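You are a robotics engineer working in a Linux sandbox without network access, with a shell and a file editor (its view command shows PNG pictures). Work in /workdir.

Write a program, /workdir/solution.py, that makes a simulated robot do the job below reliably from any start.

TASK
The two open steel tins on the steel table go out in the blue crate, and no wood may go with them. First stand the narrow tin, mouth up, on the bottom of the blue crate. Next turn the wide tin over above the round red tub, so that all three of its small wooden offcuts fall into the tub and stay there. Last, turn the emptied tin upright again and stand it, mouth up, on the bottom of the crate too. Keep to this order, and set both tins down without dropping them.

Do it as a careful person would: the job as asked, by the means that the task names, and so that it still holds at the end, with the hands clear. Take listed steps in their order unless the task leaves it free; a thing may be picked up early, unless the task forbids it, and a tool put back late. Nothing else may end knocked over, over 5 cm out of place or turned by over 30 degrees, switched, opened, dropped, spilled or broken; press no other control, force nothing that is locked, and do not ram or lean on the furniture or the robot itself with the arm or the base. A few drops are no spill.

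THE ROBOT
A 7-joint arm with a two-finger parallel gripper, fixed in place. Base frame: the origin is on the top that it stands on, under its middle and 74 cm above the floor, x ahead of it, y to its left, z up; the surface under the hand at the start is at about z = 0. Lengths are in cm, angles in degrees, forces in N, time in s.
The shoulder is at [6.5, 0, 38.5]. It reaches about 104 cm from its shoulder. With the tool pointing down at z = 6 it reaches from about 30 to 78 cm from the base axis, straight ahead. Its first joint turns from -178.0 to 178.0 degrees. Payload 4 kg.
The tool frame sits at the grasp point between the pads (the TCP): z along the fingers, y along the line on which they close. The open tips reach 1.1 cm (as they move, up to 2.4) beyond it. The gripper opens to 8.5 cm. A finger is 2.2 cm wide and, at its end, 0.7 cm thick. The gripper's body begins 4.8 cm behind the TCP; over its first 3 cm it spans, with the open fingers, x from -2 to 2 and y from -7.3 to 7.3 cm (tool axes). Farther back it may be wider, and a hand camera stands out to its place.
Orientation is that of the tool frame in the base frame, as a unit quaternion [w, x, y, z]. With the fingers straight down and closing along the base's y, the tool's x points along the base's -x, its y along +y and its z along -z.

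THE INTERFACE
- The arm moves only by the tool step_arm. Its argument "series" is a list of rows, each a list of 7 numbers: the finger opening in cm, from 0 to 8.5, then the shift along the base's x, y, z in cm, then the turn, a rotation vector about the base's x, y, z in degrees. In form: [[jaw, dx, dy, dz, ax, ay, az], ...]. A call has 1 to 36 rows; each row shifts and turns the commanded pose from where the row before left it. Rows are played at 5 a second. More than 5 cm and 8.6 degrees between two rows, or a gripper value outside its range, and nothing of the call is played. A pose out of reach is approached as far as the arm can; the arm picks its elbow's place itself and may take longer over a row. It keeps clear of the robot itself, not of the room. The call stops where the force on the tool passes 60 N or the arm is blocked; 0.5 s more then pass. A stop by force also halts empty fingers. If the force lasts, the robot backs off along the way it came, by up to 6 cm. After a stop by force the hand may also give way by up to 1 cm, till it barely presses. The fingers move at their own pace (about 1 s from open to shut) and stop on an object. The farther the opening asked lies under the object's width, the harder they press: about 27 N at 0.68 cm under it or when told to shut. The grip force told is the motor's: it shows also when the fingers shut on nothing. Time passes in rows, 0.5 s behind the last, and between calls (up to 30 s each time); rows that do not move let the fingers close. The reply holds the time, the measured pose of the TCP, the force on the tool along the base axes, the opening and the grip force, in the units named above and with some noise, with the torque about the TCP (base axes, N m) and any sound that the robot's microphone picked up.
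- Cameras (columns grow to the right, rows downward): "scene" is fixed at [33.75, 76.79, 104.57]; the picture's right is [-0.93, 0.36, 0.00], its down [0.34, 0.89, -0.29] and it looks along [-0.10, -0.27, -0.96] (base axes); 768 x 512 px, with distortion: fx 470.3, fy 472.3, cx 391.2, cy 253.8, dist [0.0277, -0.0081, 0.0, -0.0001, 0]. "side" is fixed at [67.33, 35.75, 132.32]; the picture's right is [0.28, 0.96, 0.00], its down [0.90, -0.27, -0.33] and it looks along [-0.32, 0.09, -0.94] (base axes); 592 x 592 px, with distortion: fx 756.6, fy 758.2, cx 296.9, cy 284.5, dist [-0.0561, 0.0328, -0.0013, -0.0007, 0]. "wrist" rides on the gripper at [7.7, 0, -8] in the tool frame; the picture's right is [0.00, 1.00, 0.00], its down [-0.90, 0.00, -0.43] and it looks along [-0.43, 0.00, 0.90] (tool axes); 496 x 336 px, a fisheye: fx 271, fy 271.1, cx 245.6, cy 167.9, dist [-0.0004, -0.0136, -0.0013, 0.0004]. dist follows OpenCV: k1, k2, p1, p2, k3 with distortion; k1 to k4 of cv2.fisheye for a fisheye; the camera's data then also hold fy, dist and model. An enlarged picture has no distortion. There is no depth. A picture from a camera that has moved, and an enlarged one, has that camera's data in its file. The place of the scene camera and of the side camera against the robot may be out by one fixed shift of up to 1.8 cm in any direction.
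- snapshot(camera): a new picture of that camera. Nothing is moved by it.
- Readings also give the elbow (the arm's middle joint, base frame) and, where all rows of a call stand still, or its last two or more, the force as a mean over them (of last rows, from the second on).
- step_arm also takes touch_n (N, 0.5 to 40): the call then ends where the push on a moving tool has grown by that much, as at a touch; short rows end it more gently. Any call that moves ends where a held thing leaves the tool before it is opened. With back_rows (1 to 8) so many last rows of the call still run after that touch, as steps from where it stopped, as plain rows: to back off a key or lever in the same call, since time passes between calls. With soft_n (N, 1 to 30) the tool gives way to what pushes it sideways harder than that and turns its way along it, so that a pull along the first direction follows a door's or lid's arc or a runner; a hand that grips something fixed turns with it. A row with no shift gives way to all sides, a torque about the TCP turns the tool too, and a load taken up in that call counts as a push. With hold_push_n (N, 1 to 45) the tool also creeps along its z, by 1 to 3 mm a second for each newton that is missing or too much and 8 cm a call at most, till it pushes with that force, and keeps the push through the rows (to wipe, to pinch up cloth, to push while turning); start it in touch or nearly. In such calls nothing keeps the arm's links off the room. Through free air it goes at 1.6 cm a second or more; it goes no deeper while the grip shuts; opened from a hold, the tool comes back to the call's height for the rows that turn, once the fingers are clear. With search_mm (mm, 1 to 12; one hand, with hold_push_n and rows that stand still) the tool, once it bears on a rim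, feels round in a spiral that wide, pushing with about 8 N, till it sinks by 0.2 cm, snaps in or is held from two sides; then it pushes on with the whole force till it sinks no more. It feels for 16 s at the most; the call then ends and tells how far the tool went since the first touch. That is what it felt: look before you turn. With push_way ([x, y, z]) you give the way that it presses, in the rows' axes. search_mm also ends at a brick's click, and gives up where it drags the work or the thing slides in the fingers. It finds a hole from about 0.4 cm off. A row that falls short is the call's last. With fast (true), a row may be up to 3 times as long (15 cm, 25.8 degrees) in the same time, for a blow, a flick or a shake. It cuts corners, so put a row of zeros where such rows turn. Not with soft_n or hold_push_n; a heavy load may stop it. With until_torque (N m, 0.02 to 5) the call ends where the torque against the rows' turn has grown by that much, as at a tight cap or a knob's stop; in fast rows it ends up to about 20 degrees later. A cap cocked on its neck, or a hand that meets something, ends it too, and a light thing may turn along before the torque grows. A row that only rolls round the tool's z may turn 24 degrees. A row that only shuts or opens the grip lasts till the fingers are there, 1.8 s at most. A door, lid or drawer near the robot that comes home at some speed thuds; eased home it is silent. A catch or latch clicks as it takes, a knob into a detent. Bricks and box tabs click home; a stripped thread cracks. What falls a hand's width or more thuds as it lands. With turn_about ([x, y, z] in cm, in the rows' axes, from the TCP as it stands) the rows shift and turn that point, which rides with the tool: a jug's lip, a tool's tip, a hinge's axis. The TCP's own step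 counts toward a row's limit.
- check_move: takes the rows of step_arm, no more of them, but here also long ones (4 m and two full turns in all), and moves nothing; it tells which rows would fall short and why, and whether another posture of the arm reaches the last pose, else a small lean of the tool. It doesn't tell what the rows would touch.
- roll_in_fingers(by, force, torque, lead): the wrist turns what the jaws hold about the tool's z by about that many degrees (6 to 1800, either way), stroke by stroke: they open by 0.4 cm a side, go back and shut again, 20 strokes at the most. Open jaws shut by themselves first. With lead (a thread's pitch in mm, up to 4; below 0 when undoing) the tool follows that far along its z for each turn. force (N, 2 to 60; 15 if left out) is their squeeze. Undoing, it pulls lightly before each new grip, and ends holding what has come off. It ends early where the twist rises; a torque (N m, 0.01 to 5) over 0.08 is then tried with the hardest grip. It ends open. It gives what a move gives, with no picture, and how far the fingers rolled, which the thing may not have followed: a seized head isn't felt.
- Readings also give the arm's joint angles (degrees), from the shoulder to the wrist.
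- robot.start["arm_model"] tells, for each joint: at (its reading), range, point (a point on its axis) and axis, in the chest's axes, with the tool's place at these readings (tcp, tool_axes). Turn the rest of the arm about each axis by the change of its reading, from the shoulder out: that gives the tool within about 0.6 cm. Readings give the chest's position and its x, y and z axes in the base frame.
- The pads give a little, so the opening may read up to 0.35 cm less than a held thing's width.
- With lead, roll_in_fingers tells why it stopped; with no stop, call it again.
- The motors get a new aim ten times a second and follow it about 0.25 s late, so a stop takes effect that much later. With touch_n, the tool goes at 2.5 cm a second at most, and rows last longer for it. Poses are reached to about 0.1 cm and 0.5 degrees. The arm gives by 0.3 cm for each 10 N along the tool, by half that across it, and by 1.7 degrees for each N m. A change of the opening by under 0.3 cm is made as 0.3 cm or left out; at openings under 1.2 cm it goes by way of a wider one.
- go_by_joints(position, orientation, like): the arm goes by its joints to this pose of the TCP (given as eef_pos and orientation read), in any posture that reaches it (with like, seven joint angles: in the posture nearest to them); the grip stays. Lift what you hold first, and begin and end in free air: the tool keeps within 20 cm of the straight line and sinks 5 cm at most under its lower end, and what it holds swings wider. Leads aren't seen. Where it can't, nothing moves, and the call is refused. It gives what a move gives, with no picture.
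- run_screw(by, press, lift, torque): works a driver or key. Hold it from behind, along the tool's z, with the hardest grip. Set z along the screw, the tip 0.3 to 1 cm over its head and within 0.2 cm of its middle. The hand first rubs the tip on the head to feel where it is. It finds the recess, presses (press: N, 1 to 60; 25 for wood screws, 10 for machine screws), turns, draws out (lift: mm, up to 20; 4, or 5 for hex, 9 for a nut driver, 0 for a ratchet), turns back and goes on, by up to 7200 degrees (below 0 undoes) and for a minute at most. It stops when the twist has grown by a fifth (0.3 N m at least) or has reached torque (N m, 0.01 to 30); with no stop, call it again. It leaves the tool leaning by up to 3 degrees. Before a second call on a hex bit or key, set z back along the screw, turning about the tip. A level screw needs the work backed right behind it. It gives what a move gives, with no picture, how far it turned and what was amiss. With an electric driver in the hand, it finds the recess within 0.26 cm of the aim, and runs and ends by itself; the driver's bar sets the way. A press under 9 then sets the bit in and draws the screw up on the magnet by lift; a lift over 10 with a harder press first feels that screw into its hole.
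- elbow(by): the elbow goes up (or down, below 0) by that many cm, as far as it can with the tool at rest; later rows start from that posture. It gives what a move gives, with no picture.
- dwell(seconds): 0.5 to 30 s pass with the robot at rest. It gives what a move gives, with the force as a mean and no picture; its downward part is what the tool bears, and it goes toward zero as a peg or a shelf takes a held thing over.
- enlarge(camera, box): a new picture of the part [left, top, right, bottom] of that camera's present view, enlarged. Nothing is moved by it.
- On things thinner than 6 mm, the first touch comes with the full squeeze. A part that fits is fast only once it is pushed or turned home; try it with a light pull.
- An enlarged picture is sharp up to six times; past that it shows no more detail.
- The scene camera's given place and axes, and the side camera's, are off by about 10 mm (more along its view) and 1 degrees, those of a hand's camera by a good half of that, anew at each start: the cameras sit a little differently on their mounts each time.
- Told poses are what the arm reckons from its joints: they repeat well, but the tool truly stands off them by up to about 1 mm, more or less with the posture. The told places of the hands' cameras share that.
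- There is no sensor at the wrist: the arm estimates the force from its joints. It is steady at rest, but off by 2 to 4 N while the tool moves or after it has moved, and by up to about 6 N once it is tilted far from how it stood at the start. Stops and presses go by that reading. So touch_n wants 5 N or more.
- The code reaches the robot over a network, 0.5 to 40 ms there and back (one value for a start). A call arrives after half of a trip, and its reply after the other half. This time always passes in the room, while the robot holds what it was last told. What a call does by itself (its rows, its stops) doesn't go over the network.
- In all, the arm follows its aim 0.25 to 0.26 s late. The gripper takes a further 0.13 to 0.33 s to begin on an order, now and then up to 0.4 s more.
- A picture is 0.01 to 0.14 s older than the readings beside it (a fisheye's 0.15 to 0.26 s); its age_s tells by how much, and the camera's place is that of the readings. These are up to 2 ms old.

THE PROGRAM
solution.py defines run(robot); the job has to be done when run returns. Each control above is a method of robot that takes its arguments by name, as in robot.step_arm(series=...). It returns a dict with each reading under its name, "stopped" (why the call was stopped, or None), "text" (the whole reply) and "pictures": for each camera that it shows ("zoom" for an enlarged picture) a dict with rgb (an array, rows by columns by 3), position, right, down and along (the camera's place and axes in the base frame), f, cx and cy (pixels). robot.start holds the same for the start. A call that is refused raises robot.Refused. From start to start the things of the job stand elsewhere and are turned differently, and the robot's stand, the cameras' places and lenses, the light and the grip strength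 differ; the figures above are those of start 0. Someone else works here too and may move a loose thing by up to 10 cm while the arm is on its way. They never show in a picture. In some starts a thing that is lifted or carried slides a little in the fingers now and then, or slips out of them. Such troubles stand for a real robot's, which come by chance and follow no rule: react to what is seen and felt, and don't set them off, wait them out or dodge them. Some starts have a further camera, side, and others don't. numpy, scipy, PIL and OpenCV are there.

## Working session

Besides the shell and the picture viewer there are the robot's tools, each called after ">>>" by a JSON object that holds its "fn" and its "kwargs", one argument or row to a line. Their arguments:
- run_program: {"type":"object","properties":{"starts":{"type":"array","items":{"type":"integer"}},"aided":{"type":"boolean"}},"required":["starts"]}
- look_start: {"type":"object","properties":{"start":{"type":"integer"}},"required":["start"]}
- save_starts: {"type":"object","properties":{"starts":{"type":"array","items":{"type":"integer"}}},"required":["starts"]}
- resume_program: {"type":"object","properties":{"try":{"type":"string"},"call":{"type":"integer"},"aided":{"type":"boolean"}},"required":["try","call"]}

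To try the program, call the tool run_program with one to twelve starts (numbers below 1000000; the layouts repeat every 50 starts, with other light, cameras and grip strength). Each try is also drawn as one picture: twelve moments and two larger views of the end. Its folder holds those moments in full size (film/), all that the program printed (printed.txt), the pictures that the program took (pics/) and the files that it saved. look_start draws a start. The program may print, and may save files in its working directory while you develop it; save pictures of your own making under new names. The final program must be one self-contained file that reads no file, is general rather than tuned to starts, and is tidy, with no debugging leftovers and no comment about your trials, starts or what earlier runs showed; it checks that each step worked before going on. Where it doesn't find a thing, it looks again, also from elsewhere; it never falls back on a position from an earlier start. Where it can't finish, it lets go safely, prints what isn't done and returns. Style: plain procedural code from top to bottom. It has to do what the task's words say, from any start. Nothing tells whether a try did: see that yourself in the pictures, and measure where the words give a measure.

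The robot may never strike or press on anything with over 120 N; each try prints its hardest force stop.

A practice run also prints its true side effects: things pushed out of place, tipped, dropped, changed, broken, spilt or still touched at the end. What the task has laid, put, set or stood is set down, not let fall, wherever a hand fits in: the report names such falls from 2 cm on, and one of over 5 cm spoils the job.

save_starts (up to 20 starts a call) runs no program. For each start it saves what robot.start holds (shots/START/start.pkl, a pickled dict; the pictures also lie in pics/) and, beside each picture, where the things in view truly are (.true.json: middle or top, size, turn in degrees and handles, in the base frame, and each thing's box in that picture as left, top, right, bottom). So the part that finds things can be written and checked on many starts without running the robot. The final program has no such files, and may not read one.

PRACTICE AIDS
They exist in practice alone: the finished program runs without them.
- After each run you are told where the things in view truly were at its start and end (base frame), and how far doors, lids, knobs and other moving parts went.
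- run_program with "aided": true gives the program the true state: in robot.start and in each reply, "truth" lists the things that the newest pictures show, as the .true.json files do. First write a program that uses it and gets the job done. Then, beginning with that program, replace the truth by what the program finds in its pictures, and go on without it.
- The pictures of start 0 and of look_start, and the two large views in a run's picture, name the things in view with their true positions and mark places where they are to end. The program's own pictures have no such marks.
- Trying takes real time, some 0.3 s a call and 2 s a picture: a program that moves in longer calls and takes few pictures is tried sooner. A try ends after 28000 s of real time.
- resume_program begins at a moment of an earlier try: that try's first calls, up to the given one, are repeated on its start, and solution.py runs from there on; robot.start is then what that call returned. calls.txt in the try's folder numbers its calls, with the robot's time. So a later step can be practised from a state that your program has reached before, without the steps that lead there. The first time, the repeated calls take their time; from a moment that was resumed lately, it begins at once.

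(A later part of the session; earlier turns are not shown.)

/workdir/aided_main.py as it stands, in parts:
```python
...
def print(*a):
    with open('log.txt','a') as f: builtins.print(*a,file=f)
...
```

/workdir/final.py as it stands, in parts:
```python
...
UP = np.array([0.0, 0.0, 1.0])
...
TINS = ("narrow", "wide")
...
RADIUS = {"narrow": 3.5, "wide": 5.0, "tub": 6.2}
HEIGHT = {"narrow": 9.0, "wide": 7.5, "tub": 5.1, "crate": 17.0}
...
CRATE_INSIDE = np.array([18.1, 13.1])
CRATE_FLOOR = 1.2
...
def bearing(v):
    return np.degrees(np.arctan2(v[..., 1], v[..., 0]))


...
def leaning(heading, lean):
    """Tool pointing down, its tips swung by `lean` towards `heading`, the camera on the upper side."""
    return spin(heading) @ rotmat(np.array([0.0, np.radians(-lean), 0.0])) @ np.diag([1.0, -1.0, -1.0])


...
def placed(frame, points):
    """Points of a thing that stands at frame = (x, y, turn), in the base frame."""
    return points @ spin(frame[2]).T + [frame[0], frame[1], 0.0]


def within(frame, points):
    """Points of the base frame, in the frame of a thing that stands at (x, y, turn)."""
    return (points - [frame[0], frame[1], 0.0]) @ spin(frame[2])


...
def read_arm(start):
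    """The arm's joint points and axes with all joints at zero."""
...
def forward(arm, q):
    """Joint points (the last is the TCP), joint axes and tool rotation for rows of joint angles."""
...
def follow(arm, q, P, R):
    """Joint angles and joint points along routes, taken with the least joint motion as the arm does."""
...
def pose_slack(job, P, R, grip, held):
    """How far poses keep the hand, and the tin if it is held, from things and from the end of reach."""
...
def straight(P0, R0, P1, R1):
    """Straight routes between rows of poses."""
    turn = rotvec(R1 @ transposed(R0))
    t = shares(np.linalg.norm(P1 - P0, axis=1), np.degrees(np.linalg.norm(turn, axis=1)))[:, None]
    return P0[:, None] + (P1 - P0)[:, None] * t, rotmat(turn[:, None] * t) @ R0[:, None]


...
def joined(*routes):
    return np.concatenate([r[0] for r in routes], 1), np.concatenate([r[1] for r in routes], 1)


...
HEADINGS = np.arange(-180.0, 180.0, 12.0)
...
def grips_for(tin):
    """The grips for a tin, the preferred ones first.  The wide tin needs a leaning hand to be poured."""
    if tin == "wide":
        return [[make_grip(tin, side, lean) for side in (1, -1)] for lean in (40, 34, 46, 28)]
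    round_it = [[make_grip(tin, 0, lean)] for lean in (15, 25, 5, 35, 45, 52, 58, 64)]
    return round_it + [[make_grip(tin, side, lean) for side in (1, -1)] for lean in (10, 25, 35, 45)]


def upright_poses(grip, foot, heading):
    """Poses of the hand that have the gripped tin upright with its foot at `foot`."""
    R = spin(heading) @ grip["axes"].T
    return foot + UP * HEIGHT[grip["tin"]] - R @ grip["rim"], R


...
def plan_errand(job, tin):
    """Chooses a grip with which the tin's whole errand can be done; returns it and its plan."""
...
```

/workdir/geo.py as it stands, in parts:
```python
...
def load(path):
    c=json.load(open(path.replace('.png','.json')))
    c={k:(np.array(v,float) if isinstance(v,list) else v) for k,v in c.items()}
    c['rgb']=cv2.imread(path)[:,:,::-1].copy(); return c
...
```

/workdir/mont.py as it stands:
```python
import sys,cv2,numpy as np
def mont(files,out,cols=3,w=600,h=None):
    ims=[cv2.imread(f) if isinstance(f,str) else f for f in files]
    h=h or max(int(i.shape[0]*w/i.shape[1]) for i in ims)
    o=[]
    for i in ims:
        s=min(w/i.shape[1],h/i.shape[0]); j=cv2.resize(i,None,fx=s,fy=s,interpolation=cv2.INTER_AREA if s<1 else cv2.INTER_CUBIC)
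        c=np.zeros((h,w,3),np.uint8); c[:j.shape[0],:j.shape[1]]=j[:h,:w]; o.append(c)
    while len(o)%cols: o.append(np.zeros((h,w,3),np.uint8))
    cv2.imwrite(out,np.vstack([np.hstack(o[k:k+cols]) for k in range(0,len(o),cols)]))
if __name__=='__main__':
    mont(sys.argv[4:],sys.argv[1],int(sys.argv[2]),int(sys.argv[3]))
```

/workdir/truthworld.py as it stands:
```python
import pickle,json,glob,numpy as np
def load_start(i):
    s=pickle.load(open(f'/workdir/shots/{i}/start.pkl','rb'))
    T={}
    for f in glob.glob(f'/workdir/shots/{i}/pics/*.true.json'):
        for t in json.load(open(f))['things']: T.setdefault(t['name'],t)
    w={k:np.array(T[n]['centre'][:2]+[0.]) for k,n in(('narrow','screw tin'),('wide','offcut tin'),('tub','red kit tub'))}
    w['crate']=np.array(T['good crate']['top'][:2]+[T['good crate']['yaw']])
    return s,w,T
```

```bash
cd /workdir && python3 -c "
from PIL import Image
d='runs/023_start48/pics/'
W=Image.new('RGB',(496*3,336*2))
for i,n in enumerate((82,144,162)): W.paste(Image.open(d+'%03d_wrist.png'%n),(496*i,0))
for i,n in enumerate((110,129,157)):
    m=Image.open(d+'%03d_scene.png'%n).crop((150,130,398,298)).resize((496,336),Image.LANCZOS); W.paste(m,(496*i,336))
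W.save('/tmp/t48.png')"; cat plantest.py; cat layouts.py | head -30; cat devtail.py
```

```text
import sys,time,numpy as np
from truthworld import *
exec(open('parts/a_head.py').read()+open('parts/b_plan.py').read()+open('parts/c_base.py').read())
PAN={0:(34,19.5,-90),39:(34,19.5,-90),14:(37.8,-10.2,-135),16:(37.8,-10.2,-135),17:(37.8,-10.2,-135),29:(37.8,-10.2,-135),31:(37.8,-10.2,-135)}
def setq(job,q):
    pts,_,R=forward(job['arm'],q[None]); x,y,z,w=Rotation.from_matrix(R[0]).as_quat()
    job['reading']={'joint angles':q,'eef_pos':pts[0,7],'orientation':[w,x,y,z]}
def desc(job,g,p):
    lean=np.degrees(np.arccos(-g['axes'][2,2])); side=(g['axes'].T@g['rim'])[1]
    return 'lean %2.0f side %2.0f slack %.1f d='%(lean,np.sign(round(side)),p['slack'])+','.join('%4.0f/%2.0f'%(wrap(heading_of(s[1][0])-bearing(s[0][0]-job['arm']['shoulder'])),s[0][0,2]) for s in p['stages'])
if __name__=='__main__':
  for i in map(int,sys.argv[1:]):
    s,w,T=load_start(i)
    if i in PAN: w['panel']=np.array(PAN[i])
    job={'arm':read_arm(s),'world':w,'reading':s,'poured':False}
    out='%2d'%i
    for tin in('narrow','wide'):
        t=time.time(); b=plan_errand(job,tin)
        if not b: out+=' NONE'; break
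        g,p=b; out+=' | '+desc(job,g,p)+' %.1fs'%(time.time()-t)
        w[tin]=p['P']+p['R']@g['rim']-UP*HEIGHT[tin]; setq(job,p['q'])
    print(out,p['q'].round(),flush=True)
from lib import *
out={}
for i in range(40):
    s,w,T=load_start(i)
    job={'arm':read_arm(s),'world':{},'reading':s,'grip':None,'fix':{c:np.zeros(6) for c in s['pictures']}}
    if 'lane A step key' in T and 'lane B step key' in T:
        a,b=(np.array(T['lane %s step key'%k]['centre']) for k in 'AB'); w['panel']=np.array([a[0],a[1],bearing(b-a)])
    else:
        note_panel(job,[make_view(job,c,s['pictures'][c]) for c in s['pictures']])
        if 'panel' in job['world']: w['panel']=job['world']['panel']
    out[i]=({k:s[k] for k in('arm_model','chest axes','chest position','joint angles','eef_pos','orientation')},w)
    if 'panel' in w:
        p=w['panel']; print(i,p.round(0),'cell:',*[within(p,w[n]*[1,1,0])[:2].round(0) for n in THINGS],round(wrap(2*(w['crate'][2]-p[2]))/2),'| r',*[round(np.hypot(w[n][0]-6.5,w[n][1])) for n in THINGS])
    else: print(i,'no panel')
pickle.dump(out,open('layouts.pkl','wb'))


# ======== development wrapper (not part of the final program)
import pickle as _pk, builtins as _bi, time as _tm, traceback as _tb
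_LOG=[]; _J={}; _depth=[0]
def _p(*a):
    with open('log.txt','a') as f: _bi.print(' '*_depth[0],*a,file=f)
_NM={'screw tin':'narrow','offcut tin':'wide','red kit tub':'tub'}
def _truth():
    w={}
    for r in [_J['start']]+[e[2] for e in _LOG]:
        for t in r.get('truth') or []:
            if t['name'] in _NM: w[_NM[t['name']]]=np.array(t['centre'][:2]+[t['foot_top_z'][0]])
            if t['name']=='good crate': w['crate']=np.array(t['top'][:2]+[t['yaw']])
    return w
class _Rec:
    def __init__(s,r): s.r=r; s.start=r.start; s.Refused=r.Refused; _J['start']=dict(r.start)
    def __getattr__(s,n):
        def f(**k):
            r=getattr(s.r,n)(**k); _LOG.append((n,k,dict(r)))
            if n not in('snapshot','dwell','check_move'):
                t=r['text']; i=t.find('heard')
                _p('>%d %s t%.0f n%d'%(len(_LOG),n[:5],r['time_s'],len(k.get('series',[]))),np.round(r['eef_pos'],1),np.round(r['joint angles']).astype(int),'F',np.round(r['ft_force']).astype(int),'o',r['opening'],('STOP '+r['stopped'][:90]) if r['stopped'] else '',t[i:i+30] if i>=0 else '')
            return r
        return f
def _wrap(n,after=None):
    f=globals()[n]
    def g(*a,**k):
        if not after: _p(n,*[x for x in a if isinstance(x,str)]); _depth[0]+=1
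        t=_tm.process_time()
        try: r=f(*a,**k)
        finally:
            if not after: _depth[0]-=1
        if after: _p(n,'%.1fs'%(_tm.process_time()-t),after(r,*a))
        return r
    globals()[n]=g
def _seen(r,job):
    w=_truth(); o='moved %.1f'%r
    for n,s in job['seen'].items():
        d=job['world'][n]-w[n] if n in w else job['world'][n]
        if n=='crate' and n in w: d[2]=wrap(2*d[2])/2
        o+=' | %s %s %.2f/%.1f %s'%(n[:2],s['view']['camera'][:2],s['score'],s['seen'],np.round(d,1).tolist())
    return o
for _n in('survey','find','search','pick','pour','place','set_down','let_go','count_offcuts','unwind','look_past_tin'):
    if _n in globals(): _wrap(_n)
_wrap('look',_seen)
_wrap('calibrate',lambda r,job,s:'%s n%d %s'%(r,len(s),{c:np.round(f,1).tolist() for c,f in job['fix'].items()}))
_wrap('note_panel',lambda r,job,v:(r,job['world'].get('panel')))
_wrap('look_in_hand',lambda r,job:'%s wood %s'%(np.round(job['grip']['axes'].T@job['grip']['rim'],2),job['grip']['tin']=='wide' and wood_in_tin(r,held_foot(job))))
_wrap('plan_errand',lambda r,job,tin:r and 'lean %.0f open %.1f slack %.1f'%(np.degrees(np.arccos(-r[0]['axes'][2,2])),r[0]['open'],r[1]['slack']))
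_wrap('offcuts_in_tub',lambda r,*a:r)
import copy as _cp
_SH=[]; _tv=take_view
def take_view(job,camera,bodies):
    v=_tv(job,camera,bodies)
    import sys as _s
    _SH.append(dict(n=len(_LOG),camera=camera,picture=_LOG[-1][2]['pictures'][camera],with_tin=_s._getframe(1).f_code.co_name!='look_in_hand',truth=_truth(),reading={k:job['reading'][k] for k in('eef_pos','orientation','opening','joint angles')},**_cp.deepcopy({k:job[k] for k in('world','grip','poured')})))
    _J['job']=job
    return v
#FAULTS
_run=run
def run(robot):
    np.set_printoptions(suppress=True,linewidth=200,precision=2)
    try: _run(_Rec(robot))
    finally: _pk.dump(dict(start=_J['start'],log=_LOG,shots=_SH,fix=_J['job']['fix']),open('log.pkl','wb'))
```

View /tmp/t48.png

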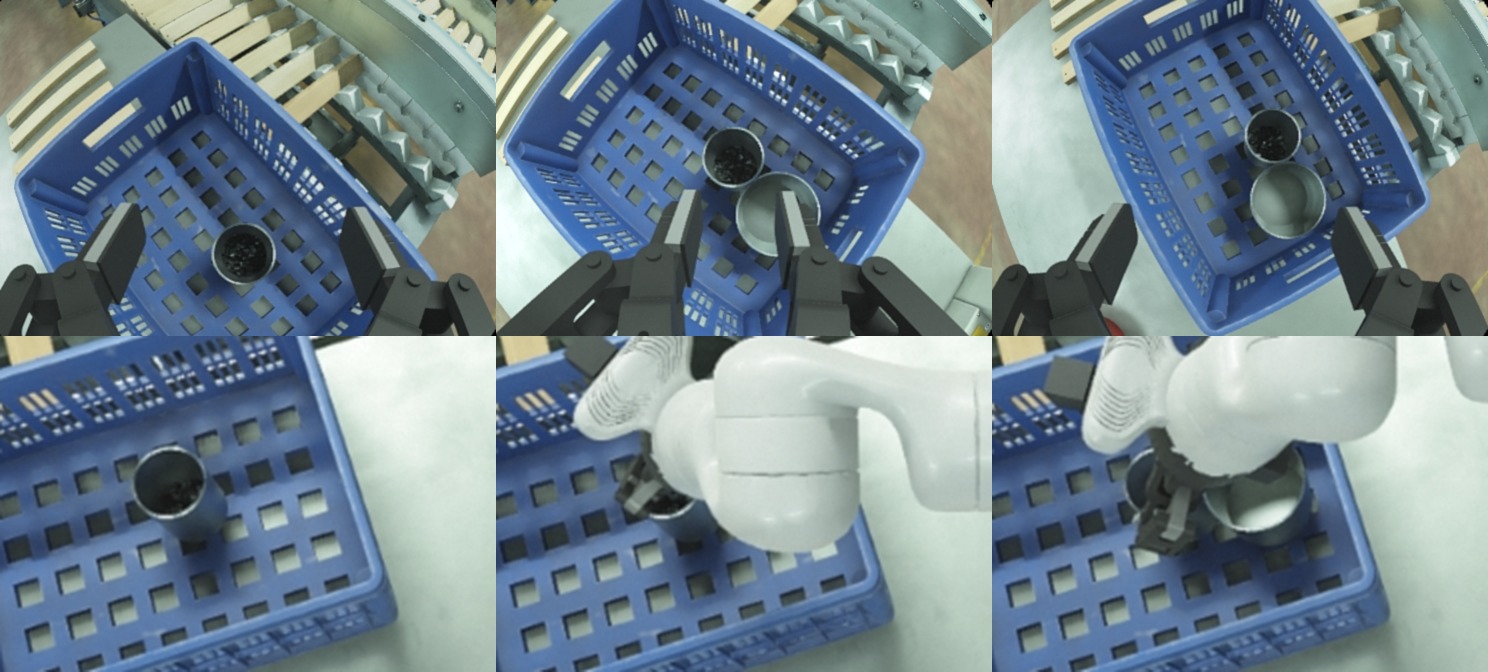

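>>> {"fn": "save_starts", "kwargs": {
  "starts": [40,41,42,43,44,45,46,47,48,49]
}}

```text
shots/40: start.pkl, pics/000_scene.true.json, pics/000_wrist.true.json, pics/000_side.true.json
shots/41: start.pkl, pics/000_scene.true.json, pics/000_wrist.true.json, pics/000_side.true.json
shots/42: start.pkl, pics/000_scene.true.json, pics/000_wrist.true.json, pics/000_side.true.json
shots/43: start.pkl, pics/000_scene.true.json, pics/000_wrist.true.json, pics/000_side.true.json
shots/44: start.pkl, pics/000_scene.true.json, pics/000_wrist.true.json, pics/000_side.true.json
shots/45: start.pkl, pics/000_scene.true.json, pics/000_wrist.true.json, pics/000_side.true.json
shots/46: start.pkl, pics/000_scene.true.json, pics/000_wrist.true.json, pics/000_side.true.json
shots/47: start.pkl, pics/000_scene.true.json, pics/000_wrist.true.json, pics/000_side.true.json
shots/48: start.pkl, pics/000_scene.true.json, pics/000_wrist.true.json, pics/000_side.true.json
shots/49: start.pkl, pics/000_scene.true.json, pics/000_wrist.true.json, pics/000_side.true.json
```

```bash
cd /workdir && cp solution.py solution_v23.py && cp -r parts parts_v23 && cat stress2.py; cat truthworld.py; cat summ.py | head -30; ls parts
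```

```text
import sys,glob,re
src=''.join(open(f).read() for f in sorted(glob.glob('/workdir/parts/b_*.py')))
from stress import *
import lib,stress
V=sys.argv[1]
if 't' in V: src=src.replace("(0, -40, 40)","(0, -40, 40, -80, 80)")
if 'u' in V: src=src.replace("[:80]","[:300]")
if 'e' in V: src=src.replace("2] - 24) / 4","2] - 18) / 4")
if 'p' in V: src=src.replace("151.0","136.0")
if 'l' in V: src=src.replace("(40, 34, 46, 28)","(40, 34, 46, 28, 52, 22)")
if 's' in V: src=src.replace("(40, 20, 65)","(40, 20, 65, 0, -30)")
if 'k' in V: src=src.replace("len(kept) < 4","len(kept) < 8")
exec(src,lib.__dict__)
def ik(job,like,P,R):
    q=np.array([like],float); pts,_,R0=forward(job['arm'],q)
    w=straight(pts[:,7],R0,P[None],R[None]); w=joined(w,*[(P[None,None],R[None,None])]*4)
    return follow(job['arm'],q,*w)[0][0,-1]
out=[];t=time.time()
for seed in map(int,sys.argv[2:]):
    i,w=make(seed,3); s=L[i][0]
    job={'arm':read_arm(s),'world':w,'reading':s,'poured':False}
    w['narrow']=placed(w['crate'],np.array([10,0,1.2])); h=bearing(w['wide']-job['arm']['shoulder'])
    setq(job,ik(job,[h,15,0,100,0,50,0],placed([6.5,0,h],np.array([40,0,45.])),leaning(h,15.)))
    b=lib.plan_errand(job,'wide'); out.append(round(float(b[1]['slack']),1) if b else None)
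print(V.ljust(6),out,'%.0fs'%((time.time()-t)/len(out)),flush=True)
import pickle,json,glob,numpy as np
def load_start(i):
    s=pickle.load(open(f'/workdir/shots/{i}/start.pkl','rb'))
    T={}
    for f in glob.glob(f'/workdir/shots/{i}/pics/*.true.json'):
        for t in json.load(open(f))['things']: T.setdefault(t['name'],t)
    w={k:np.array(T[n]['centre'][:2]+[0.]) for k,n in(('narrow','screw tin'),('wide','offcut tin'),('tub','red kit tub'))}
    w['crate']=np.array(T['good crate']['top'][:2]+[T['good crate']['yaw']])
    return s,w,T
import pickle,json,glob,os,numpy as np
for i in sorted(int(os.path.basename(d)) for d in glob.glob('shots/*')):
    s=pickle.load(open(f'shots/{i}/start.pkl','rb'))
    T={}
    for f in glob.glob(f'shots/{i}/pics/*.true.json'):
        for t in json.load(open(f))['things']:
            T.setdefault(t['name'],t)
    def g(n):
        t=T.get(n)
        if not t: return 'none'
        c=t.get('centre',t.get('top'))
        return '(%5.1f %5.1f r%3.0f)'%(c[0],c[1],np.hypot(c[0],c[1]))
    print('%2d'%i,len(s['pictures']),'N',g('screw tin'),'W',g('offcut tin'),'T',g('red kit tub'),'C',g('good crate'),T['good crate']['yaw'], T['screw tin']['size'],T['offcut tin']['size'],[n for n in T if n not in('screw tin','offcut tin','red kit tub','good crate','blue crate','beech offcut')])
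a_head.py
b_plan.py
c_base.py
d_see.py
e_know.py
f_act.py
```

```bash
cd /workdir && export OMP_NUM_THREADS=1 OPENBLAS_NUM_THREADS=1 && sed -i 's/range(40)/range(50)/' layouts.py && python3 layouts.py | tail -12; cat stress.py
cat > gaps.py <<'E'
# plans both errands on every layout; prints slack and the gaps of the tins in the crate
from lib import *
L=pickle.load(open('layouts.pkl','rb'))
def setq(job,q):
    pts,_,R=forward(job['arm'],q[None]); x,y,z,w=Rotation.from_matrix(R[0]).as_quat()
    job['reading']={'joint angles':q,'eef_pos':pts[0,7],'orientation':[w,x,y,z]}
def ik(job,like,P,R):
    q=np.array([like],float); pts,_,R0=forward(job['arm'],q)
    w=straight(pts[:,7],R0,P[None],R[None]); w=joined(w,*[(P[None,None],R[None,None])]*4)
    return follow(job['arm'],q,*w)[0][0,-1]
def plain(job,target):
    h=bearing(target-job['arm']['shoulder'])
    setq(job,ik(job,[h,15,0,100,0,50,0],placed([6.5,0,h],np.array([40,0,45.])),leaning(h,15.)))
def one(i,w=None):
    s,w0=L[i]; w={k:np.array(v) for k,v in (w or w0).items()}
    job={'arm':read_arm(s),'world':w,'reading':s,'poured':False}
    out='%2d r%3.0f'%(i,np.hypot(w['crate'][0]-6.5,w['crate'][1]))
    for tin in TINS:
        plain(job,w[tin])
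        t=time.time(); b=plan_errand(job,tin)
        if not b: return out+' NONE '+tin
        g,p=b
        w[tin]=p['P']+p['R']@g['rim']-UP*HEIGHT[tin]; loc=within(w['crate'],w[tin])[:2]
        out+=' | lean %2d side %2d slack %.1f at %5.1f %5.1f wall %4.1f %.1fs'%(g['lean'],g['side'],p['slack'],*loc,(CRATE_INSIDE-np.abs(loc)).min()-RADIUS[tin],time.time()-t)
    return out+' | gap %.1f'%(np.hypot(*(w['wide']-w['narrow'])[:2])-8.5)
if __name__=='__main__':
    for i in map(int,sys.argv[1:]): print(one(i),flush=True)
E
(python3 gaps.py $(seq 0 24) > /tmp/g0.txt & python3 gaps.py $(seq 25 49) > /tmp/g1.txt; wait); cat /tmp/g0.txt /tmp/g1.txt
```

```text
38 [ 85. -33. -44.] cell: [-59.   6.] [-34. -42.] [-25.  16.] [-22.  -8.] -1 | r 42 46 72 62
39 [ 34.  20. -90.] cell: [-61.   1.] [-35. -31.] [-13.   1.] [-30.   5.] 85 | r 85 54 44 59
40 no panel
41 no panel
42 no panel
43 no panel
44 [101.  36.  -0.] cell: [-63.  -4.] [-29. -40.] [-26.  13.] [-34.  -3.] -87 | r 44 65 84 68
45 [98. 36.  1.] cell: [-57.  -3.] [-47. -30.] [-23.  18.] [-28.  -8.] -1 | r 48 45 87 70
46 no panel
47 [ 28. -20.  45.] cell: [69.  3.] [38. 35.] [ 25. -22.] [26.  8.] -60 | r 74 39 57 34
48 [ 34.  30. -90.] cell: [-56.   8.] [-36. -33.] [-12.  16.] [-46. -16.] 0 | r 93 66 60 76
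49 [  45.   -3. -135.] cell: [-60.  -2.] [-23. -34.] [-14.  19.] [-16. -17.] 3 | r 89 49 62 43
from lib import *
L=pickle.load(open('layouts.pkl','rb'))
# cell frames
def cell(w):
    p=w.get('panel')
    if p is None: return np.array([100,34,0.])
    for q in ([100,34,0],[95,34,0],[80,34,0],[70,34,0],[34,19.5,-90],[37.8,-10.2,-135],[85,-33,-45]):
        if np.hypot(*(p-q)[:2])<4.5: return np.array(q,float)
    return p
C={i:cell(w) for i,(s,w) in L.items()}
D={i:{n:np.append(within(C[i],w[n]*[1,1,0])[:2],w[n][2]-C[i][2] if n=='crate' else 0) for n in THINGS} for i,(s,w) in L.items()}
def setq(job,q):
    pts,_,R=forward(job['arm'],q[None]); x,y,z,w=Rotation.from_matrix(R[0]).as_quat()
    job['reading']={'joint angles':q,'eef_pos':pts[0,7],'orientation':[w,x,y,z]}
def make(seed,jit):
    rng=np.random.default_rng(seed); i=int(rng.integers(40))
    while 1:
        w={'panel':C[i]}
        for n in THINGS:
            p=D[int(rng.integers(40))][n]+np.append(rng.uniform(-jit,jit,2),0)
            w[n]=np.append(placed(C[i],p*[1,1,0])[:2],p[2]+C[i][2] if n=='crate' else 0)
        r={n:np.hypot(w[n][0]-6.5,w[n][1]) for n in THINGS}
        if not(37<r['crate']<85 and 28<r['tub']<77 and 44<r['narrow']<94 and 40<r['wide']<87): continue
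        if all(free_space(w,w[n][None]+UP,[n,'table'])[0]>RADIUS[n]+2.0 and not in_crate(w,w[n]) for n in RADIUS) and box_distance(w['tub'],*STAND_BOXES[0])>12: return i,w
def trial(seed,jit):
    i,w=make(seed,jit); s=L[i][0]; w0={k:v.round(0).tolist() for k,v in w.items()}
    job={'arm':read_arm(s),'world':w,'reading':s,'poured':False}
    def plain(t):
        setq(job,np.array([bearing(t-job['arm']['shoulder']),15,0,100,0,50,0.]))
    plain(w['narrow']); out=[]
    for tin in('narrow','wide'):
        b=plan_errand(job,tin)
        if not b: plain(tool_pose(job)[0]); b=plan_errand(job,tin)
        if not b: return seed,'NONE '+tin,out,w0
        g,p=b; out.append((g['side'],g['lean'],round(float(p['slack']),1)))
        w[tin]=p['P']+p['R']@g['rim']-UP*HEIGHT[tin]; setq(job,p['q'])
    return seed,'ok',out,w0
if __name__=='__main__':
    for seed in range(int(sys.argv[1]),int(sys.argv[2])):
        print(*trial(seed,float(sys.argv[3])),flush=True)
 0 r 80 NONE narrow
 1 r 45 | lean 35 side  0 slack 3.0 at  11.5  -3.2 wall  3.1 0.1s | lean 40 side -1 slack 2.0 at -10.2  -5.3 wall  2.8 5.6s | gap 13.2
 2 r 50 | lean 35 side  0 slack 2.8 at -11.5   3.2 wall  3.1 0.1s | lean 40 side -1 slack 2.1 at   2.9   5.3 wall  2.8 1.1s | gap 6.0
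 3 r 53 | lean 10 side  1 slack 2.2 at -11.5  -4.9 wall  3.1 0.0s | lean 40 side -1 slack 2.1 at   2.9   5.3 wall  2.8 0.9s | gap 9.1
 4 r 54 | lean 25 side  1 slack 3.0 at  11.5   6.5 wall  3.1 0.6s | lean 40 side -1 slack 2.0 at  -8.7   2.6 wall  4.4 1.8s | gap 12.0
 5 r 56 | lean 35 side  0 slack 3.0 at -11.5   3.2 wall  3.1 0.1s | lean 40 side -1 slack 2.1 at   2.9   5.3 wall  2.8 0.9s | gap 6.0
 6 r 56 | lean 25 side  0 slack 3.0 at  -9.8   4.9 wall  4.7 0.1s | lean 40 side -1 slack 2.1 at   5.8   5.3 wall  2.8 1.2s | gap 7.1
 7 r 60 | lean 45 side  0 slack 2.6 at  11.5  -3.2 wall  3.1 0.1s | lean 40 side -1 slack 2.1 at  -7.3  -5.3 wall  2.8 1.3s | gap 10.3
 8 r 56 | lean 45 side  0 slack 3.0 at -11.5   3.2 wall  3.1 0.1s | lean 40 side -1 slack 2.1 at   2.9   5.3 wall  2.8 1.8s | gap 6.0
 9 r 56 | lean 35 side  0 slack 2.9 at -11.5   3.2 wall  3.1 0.1s | lean 40 side -1 slack 2.1 at   2.9   5.3 wall  2.8 1.6s | gap 6.0
10 r 56 | lean 45 side  1 slack 2.2 at -11.5  -6.5 wall  3.1 0.1s | lean 40 side -1 slack 2.1 at   2.9   5.3 wall  2.8 0.7s | gap 10.1
11 r 56 | lean 25 side  0 slack 2.4 at  -9.8   4.9 wall  4.7 0.2s | lean 40 side -1 slack 2.1 at   5.8   5.3 wall  2.8 1.4s | gap 7.1
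12 r 46 | lean 25 side  0 slack 3.0 at   9.8   4.9 wall  4.7 0.1s | lean 40 side -1 slack 2.1 at  -8.7  -1.3 wall  4.4 0.5s | gap 11.0
13 r 56 | lean 25 side  0 slack 2.4 at   9.8   4.9 wall  4.7 0.1s | lean 40 side -1 slack 2.1 at  -7.2   5.3 wall  2.8 1.4s | gap 8.6
14 r 76 NONE narrow
15 r 40 | lean 45 side  0 slack 3.0 at -11.5  -3.2 wall  3.1 0.1s | lean 40 side  1 slack 2.1 at   1.4  -4.0 wall  4.1 0.9s | gap 4.4
16 r 80 NONE narrow
17 r 81 | lean 25 side  0 slack 3.0 at   6.6   4.9 wall  4.7 0.2s | lean 40 side  1 slack 2.1 at -10.2  -1.3 wall  2.9 1.4s | gap 9.3
18 r 51 | lean 25 side  1 slack 3.0 at  11.5   6.5 wall  3.1 0.3s | lean 40 side -1 slack 2.1 at   1.4  -1.3 wall  6.8 0.9s | gap 4.2
19 r 44 | lean 15 side  0 slack 3.0 at  -8.2   3.2 wall  6.4 0.1s | lean 40 side -1 slack 2.1 at   1.4  -0.0 wall  8.1 1.0s | gap 1.7
20 r 50 | lean 35 side  1 slack 2.6 at  11.5   6.5 wall  3.1 0.2s | lean 40 side -1 slack 2.1 at   1.4  -1.3 wall  6.8 1.1s | gap 4.2
21 r 37 | lean 35 side  0 slack 2.9 at -11.5  -3.2 wall  3.1 0.1s | lean 40 side -1 slack 2.1 at  -1.4   2.6 wall  5.5 0.9s | gap 3.1
22 r 54 | lean 52 side  0 slack 1.7 at -11.5  -3.2 wall  3.1 0.2s | lean 40 side  1 slack 1.9 at  -0.0  -2.6 wall  5.5 4.8s | gap 3.0
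23 r 56 | lean 35 side  0 slack 3.0 at -11.5   3.2 wall  3.1 0.1s | lean 40 side  1 slack 2.1 at   0.0   5.3 wall  2.8 1.3s | gap 3.1
24 r 43 | lean 15 side  0 slack 2.6 at   8.2   3.2 wall  6.4 0.2s | lean 40 side -1 slack 2.1 at  -8.7   4.0 wall  4.1 2.5s | gap 8.4
25 r 52 | lean 25 side  0 slack 2.8 at   9.8   4.9 wall  4.7 0.1s | lean 46 side  1 slack 2.0 at  -0.0   1.3 wall  6.8 5.0s | gap 1.9
26 r 50 | lean 25 side  0 slack 3.0 at   9.8   4.9 wall  4.7 0.1s | lean 40 side -1 slack 2.1 at   1.4  -4.0 wall  4.1 1.3s | gap 3.7
27 r 49 | lean 35 side  0 slack 2.4 at  11.5  -3.2 wall  3.1 0.1s | lean 40 side -1 slack 2.0 at  -1.4   4.0 wall  4.1 2.0s | gap 6.3
28 r 43 | lean 25 side  0 slack 2.4 at  -9.8   4.9 wall  4.7 0.1s | lean 40 side -1 slack 2.1 at   8.7  -4.0 wall  4.1 2.4s | gap 12.0
29 r 77 | lean 15 side  0 slack 3.0 at   6.6   3.2 wall  6.4 0.1s | lean 40 side  1 slack 2.1 at -10.1   2.6 wall  3.0 1.9s | gap 8.2
30 r 56 | lean 35 side  0 slack 2.8 at -11.5   3.2 wall  3.1 0.1s | lean 40 side  1 slack 2.1 at   0.0   5.3 wall  2.8 1.1s | gap 3.1
31 r 81 | lean 25 side  0 slack 2.5 at   6.6   4.9 wall  4.7 0.1s | lean 40 side -1 slack 2.1 at  -1.5  -2.6 wall  5.5 1.3s | gap 2.5
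32 r 56 | lean 35 side  0 slack 2.6 at -11.5   3.2 wall  3.1 0.1s | lean 40 side -1 slack 2.1 at   2.9   5.3 wall  2.8 2.0s | gap 6.0
33 r 49 | lean 45 side  0 slack 3.0 at  11.5  -3.2 wall  3.1 0.2s | lean 40 side  1 slack 2.1 at  -4.4  -5.3 wall  2.8 1.1s | gap 7.4
34 r 45 | lean 25 side  0 slack 3.0 at  -9.8  -4.9 wall  4.7 0.1s | lean 40 side -1 slack 2.1 at   1.4  -2.6 wall  5.5 2.0s | gap 3.0
35 r 51 | lean 15 side  0 slack 2.0 at   8.2  -3.2 wall  6.4 0.0s | lean 46 side  1 slack 2.1 at  -1.4   2.6 wall  5.5 1.9s | gap 2.8
36 r 45 | lean 45 side  0 slack 3.0 at  11.5   3.2 wall  3.1 0.1s | lean 40 side -1 slack 2.1 at   1.4  -4.0 wall  4.1 1.0s | gap 3.8
37 r 50 | lean 35 side  0 slack 2.9 at  11.5   3.2 wall  3.1 0.1s | lean 40 side -1 slack 2.1 at   1.4  -4.0 wall  4.1 1.2s | gap 3.8
38 r 42 | lean 15 side  0 slack 3.0 at   8.2   3.2 wall  6.4 0.1s | lean 40 side -1 slack 2.1 at  -8.7   4.0 wall  4.1 1.4s | gap 8.4
39 r 85 | lean 45 side  0 slack 2.9 at  -6.6   6.5 wall  3.1 0.3s | lean 40 side -1 slack 2.1 at  10.2   2.6 wall  2.9 1.5s | gap 8.6
40 r 56 | lean 25 side  0 slack 3.0 at  -9.8   4.9 wall  4.7 0.1s | lean 40 side -1 slack 2.1 at   5.8   5.3 wall  2.8 1.5s | gap 7.1
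41 r 56 | lean 25 side  0 slack 3.0 at  -9.8   4.9 wall  4.7 0.1s | lean 40 side -1 slack 2.1 at   4.4   5.3 wall  2.8 0.9s | gap 5.7
42 r 72 | lean 25 side  0 slack 2.1 at  -9.8  -1.6 wall  4.8 0.1s | lean 34 side  1 slack 2.1 at   1.4  -4.0 wall  4.1 3.5s | gap 3.0
43 r 48 | lean 35 side  0 slack 3.0 at -11.5  -3.2 wall  3.1 0.1s | lean 40 side -1 slack 2.1 at   2.9   5.3 wall  2.8 1.0s | gap 8.2
44 r 44 | lean 35 side  0 slack 3.0 at -11.5  -3.2 wall  3.1 0.1s | lean 40 side -1 slack 2.1 at  -1.4   4.0 wall  4.1 2.6s | gap 3.8
45 r 48 | lean 35 side  0 slack 2.5 at -11.5   3.2 wall  3.1 0.1s | lean 34 side -1 slack 1.1 at   2.9   4.0 wall  4.1 6.9s | gap 5.9
46 r 44 | lean 35 side  0 slack 3.0 at  11.5   3.2 wall  3.1 0.1s | lean 34 side  1 slack 1.7 at  -1.4   2.6 wall  5.5 5.6s | gap 4.4
47 r 74 NONE narrow
48 r 93 | lean 45 side  0 slack 2.1 at   3.3   3.2 wall  6.4 0.3s | lean 34 side  1 slack 1.0 at   2.9  -6.6 wall  1.5 5.5s | gap 1.3
49 r 89 | lean 35 side  0 slack 3.0 at   4.9   4.9 wall  4.7 0.3s | lean 46 side -1 slack 2.0 at  -4.4   1.3 wall  6.8 6.6s | gap 1.4
```

```bash
cd /workdir && export OMP_NUM_THREADS=1 OPENBLAS_NUM_THREADS=1 && sed -i "s/'world':{},'reading':s,'grip':None/'world':dict(w),'reading':s,'grip':None/" layouts.py && python3 layouts.py | awk '$1==0||$1==14||$1==16||$1==17||$1==29||$1==31||$1>=42'; python3 gaps.py 0 14 16 47
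cat > map48.py <<'E'
from gaps import *
for i in map(int,sys.argv[1:]):
    s,w=L[i]; w={k:np.array(v) for k,v in w.items()}
    job={'arm':read_arm(s),'world':w,'reading':s,'poured':False}
    for tin,grips in (('narrow',sum(grips_for('narrow'),[])),('wide',grips_for('wide')[0]),('wide',sum(grips_for('wide'),[]))):
        best=None
        for grip in grips:
            room = CRATE_INSIDE - RADIUS[grip["tin"]] - 1.5
            x, y = np.meshgrid(np.linspace(-room[0], room[0], 17), np.linspace(-room[1], room[1], 11))
            spots = placed(job["world"]["crate"], np.column_stack([x.ravel(), y.ravel(), np.full(x.size, CRATE_FLOOR)]))
            P, R = upright_poses(grip, spots[:, None], HEADINGS)
            sl = pose_slack(job, P, R, grip, True).max(1).reshape(x.shape)
            best=sl if best is None else np.maximum(best,sl)
        print(i,tin); print('     ',' '.join('%5.1f'%v for v in x[0]))
        for yy,r in zip(y[:,0],best): print('%5.1f'%yy,' '.join('%5.1f'%v if v>0 else '    .' for v in r))
E
python3 map48.py 48
```

```text
0 [ 33.  17. -90.] cell: [-58.   2.] [-45. -31.] [-27.  17.] [-23.  -6.] -26 | r 80 62 61 44
14 [  36.  -11. -134.] cell: [-58.  -1.] [-52. -31.] [-21.  15.] [-14.   0.] -3 | r 76 64 56 40
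16 [  39.  -11. -134.] cell: [-57.   5.] [-48. -26.] [-15.   9.] [-25. -15.] -4 | r 80 64 50 43
17 [  38.  -10. -134.] cell: [-56.   9.] [-38. -32.] [-19.  19.] [-23. -13.] -1 | r 81 52 59 41
29 [  38.  -10. -134.] cell: [-53.   7.] [-49. -27.] [-13.   7.] [-24.  -9.] -9 | r 77 63 46 43
31 [  38.  -10. -134.] cell: [-56.   9.] [-23. -34.] [-29.  16.] [-50. -18.] -1 | r 81 38 64 65
42 [  28.  -17. -136.] cell: [-58.   9.] [-50. -25.] [-32.  21.] [-19.  -4.] 1 | r 72 54 60 33
43 no panel
44 [101.  36.  -0.] cell: [-63.  -4.] [-29. -40.] [-26.  13.] [-34.  -3.] -87 | r 44 65 84 68
45 [98. 36.  1.] cell: [-57.  -3.] [-47. -30.] [-23.  18.] [-28.  -8.] -1 | r 48 45 87 70
46 no panel
47 [  38.  -10. -135.] cell: [-55.  -3.] [-23. -35.] [-11.  22.] [-12.  -8.] -60 | r 74 39 57 34
48 [ 34.  30. -90.] cell: [-56.   8.] [-36. -33.] [-12.  16.] [-46. -16.] 0 | r 93 66 60 76
49 [  45.   -3. -135.] cell: [-60.  -2.] [-23. -34.] [-14.  19.] [-16. -17.] 3 | r 89 49 62 43
 0 r 80 | lean 15 side  0 slack 2.7 at   6.6   3.2 wall  6.4 0.1s | lean 34 side -1 slack 2.0 at   2.9  -6.6 wall  1.5 4.4s | gap 2.0
14 r 76 | lean 15 side  0 slack 3.0 at   6.5   3.2 wall  6.4 0.1s | lean 40 side  1 slack 2.1 at -10.2  -2.6 wall  2.9 1.8s | gap 9.2
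16 r 80 | lean 15 side  0 slack 3.0 at   6.6   3.2 wall  6.4 0.1s | lean 40 side  1 slack 2.1 at -10.2  -2.6 wall  2.9 2.0s | gap 9.2
47 r 74 | lean 35 side  0 slack 2.6 at  11.5   3.2 wall  3.1 0.2s | lean 34 side  1 slack 1.6 at   0.0   0.0 wall  8.1 11.3s | gap 3.4
48 narrow
      -13.1 -11.5  -9.8  -8.2  -6.6  -4.9  -3.3  -1.6   0.0   1.6   3.3   4.9   6.6   8.2   9.8  11.5  13.1
 -8.1     .     .     .     .     .     .   1.0   1.0   1.6   2.0   1.6   1.2   0.6     .     .     .     .
 -6.5     .     .     .     .     .   0.6   1.6   2.4   2.7   2.6   2.1   1.6   0.4     .     .     .     .
 -4.9     .     .     .     .     .   0.1   2.2   3.2   3.4   2.9   2.1   1.1   0.7   0.0     .     .     .
 -3.2     .     .     .     .   0.3   0.6   1.5   3.8   3.6   2.5   2.7   1.4   1.0   1.3     .     .     .
 -1.6     .     .     .     .     .   0.6   1.9   2.9   3.6   3.1   2.7   2.5   2.1   1.1   0.7   0.1   0.0
  0.0     .     .     .     .     .   0.6   1.0   2.2   3.6   3.1   2.8   2.6   2.1   1.5   1.3   0.7   0.0
  1.6     .     .     .     .     .     .   0.7   2.1   3.3   3.4   3.1   2.8   2.5   2.2   2.2   1.0   0.4
  3.2     .     .     .     .     .     .   0.7   1.2   2.3   3.6   3.6   3.5   2.7   2.7   2.5   1.2   0.0
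  4.9     .     .     .     .     .     .   0.1   0.3   1.4   3.5   3.6   4.0   2.7   3.1   1.9   1.2   0.0
  6.5     .     .     .     .     .     .     .   0.3   1.3   2.4   3.6   3.3   2.7   3.1   1.7   1.2     .
  8.1     .     .     .     .     .     .     .     .   0.2   1.3   2.1   2.1   2.1   2.0   1.7   1.2     .
48 wide
      -11.6 -10.2  -8.7  -7.3  -5.8  -4.4  -2.9  -1.4   0.0   1.4   2.9   4.4   5.8   7.2   8.7  10.2  11.6
 -6.6     .     .     .     .     .     .   1.1   2.0   2.1   2.1   1.6   1.2     .     .     .     .     .
 -5.3     .     .     .     .     .     .   0.4   2.4   3.3   2.2   1.6   1.2     .     .     .     .     .
 -4.0     .     .     .     .     .     .     .   1.8   3.4   2.7   1.6   0.8     .     .     .     .     .
 -2.6     .     .     .     .     .     .     .   1.0   3.0   2.7   2.0   0.8     .     .     .     .     .
 -1.3     .     .     .     .     .     .     .   0.3   2.3   2.7   2.1   0.9     .     .     .     .     .
  0.0     .     .     .     .     .     .     .     .   1.5   2.7   2.1   1.0   0.4   0.3   0.2     .     .
  1.3     .     .     .     .     .     .     .     .   0.8   2.7   2.2   1.7   1.6   1.5   1.0   0.7   0.5
  2.6     .     .     .     .     .     .     .     .     .   2.0   3.0   2.9   2.6   2.2   2.0   1.7   1.3
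  4.0     .     .     .     .     .     .     .     .     .   1.2   3.0   3.4   2.6   3.2   2.0   2.6   1.3
  5.3     .     .     .     .     .     .     .     .     .   0.3   2.2   2.6   2.6   3.2   2.0   2.6   1.3
  6.6     .     .     .     .     .     .     .     .     .     .   1.3   2.1   2.0   2.1   2.0   2.0   1.3
48 wide
      -11.6 -10.2  -8.7  -7.3  -5.8  -4.4  -2.9  -1.4   0.0   1.4   2.9   4.4   5.8   7.2   8.7  10.2  11.6
 -6.6     .     .     .     .   0.2   1.5   2.1   2.1   2.1   2.1   1.9   1.3   0.6     .     .     .     .
 -5.3     .     .     .     .     .   1.7   2.6   2.7   3.3   2.8   2.2   1.3   0.4     .     .     .     .
 -4.0     .     .     .     .     .   1.0   3.0   2.9   3.4   2.7   2.2   1.4   0.4     .     .     .     .
 -2.6     .     .     .     .     .   0.3   2.3   2.9   3.0   2.7   2.2   1.4   0.4     .     .     .     .
 -1.3     .     .     .     .     .     .   1.6   3.2   2.5   2.7   2.2   1.4   0.4     .     .     .     .
  0.0     .     .     .     .     .     .   0.8   2.8   2.5   2.7   2.1   1.4   1.2   1.0   1.0   1.0   0.5
  1.3     .     .     .     .     .     .   0.0   2.0   2.5   2.7   2.2   2.0   1.9   1.9   1.7   1.9   1.1
  2.6     .     .     .     .     .     .     .   1.2   2.8   2.8   3.0   2.9   2.6   2.3   2.8   1.7   2.0
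  4.0     .     .     .     .     .     .     .   0.4   2.4   2.8   3.2   3.4   2.6   3.2   2.8   2.6   2.0
  5.3     .     .     .     .     .     .     .     .   1.6   2.8   3.2   2.6   3.0   3.2   2.3   2.6   2.0
  6.6     .     .     .     .     .     .     .     .   0.8   2.1   2.0   2.1   2.1   2.1   2.0   2.0   1.5
```

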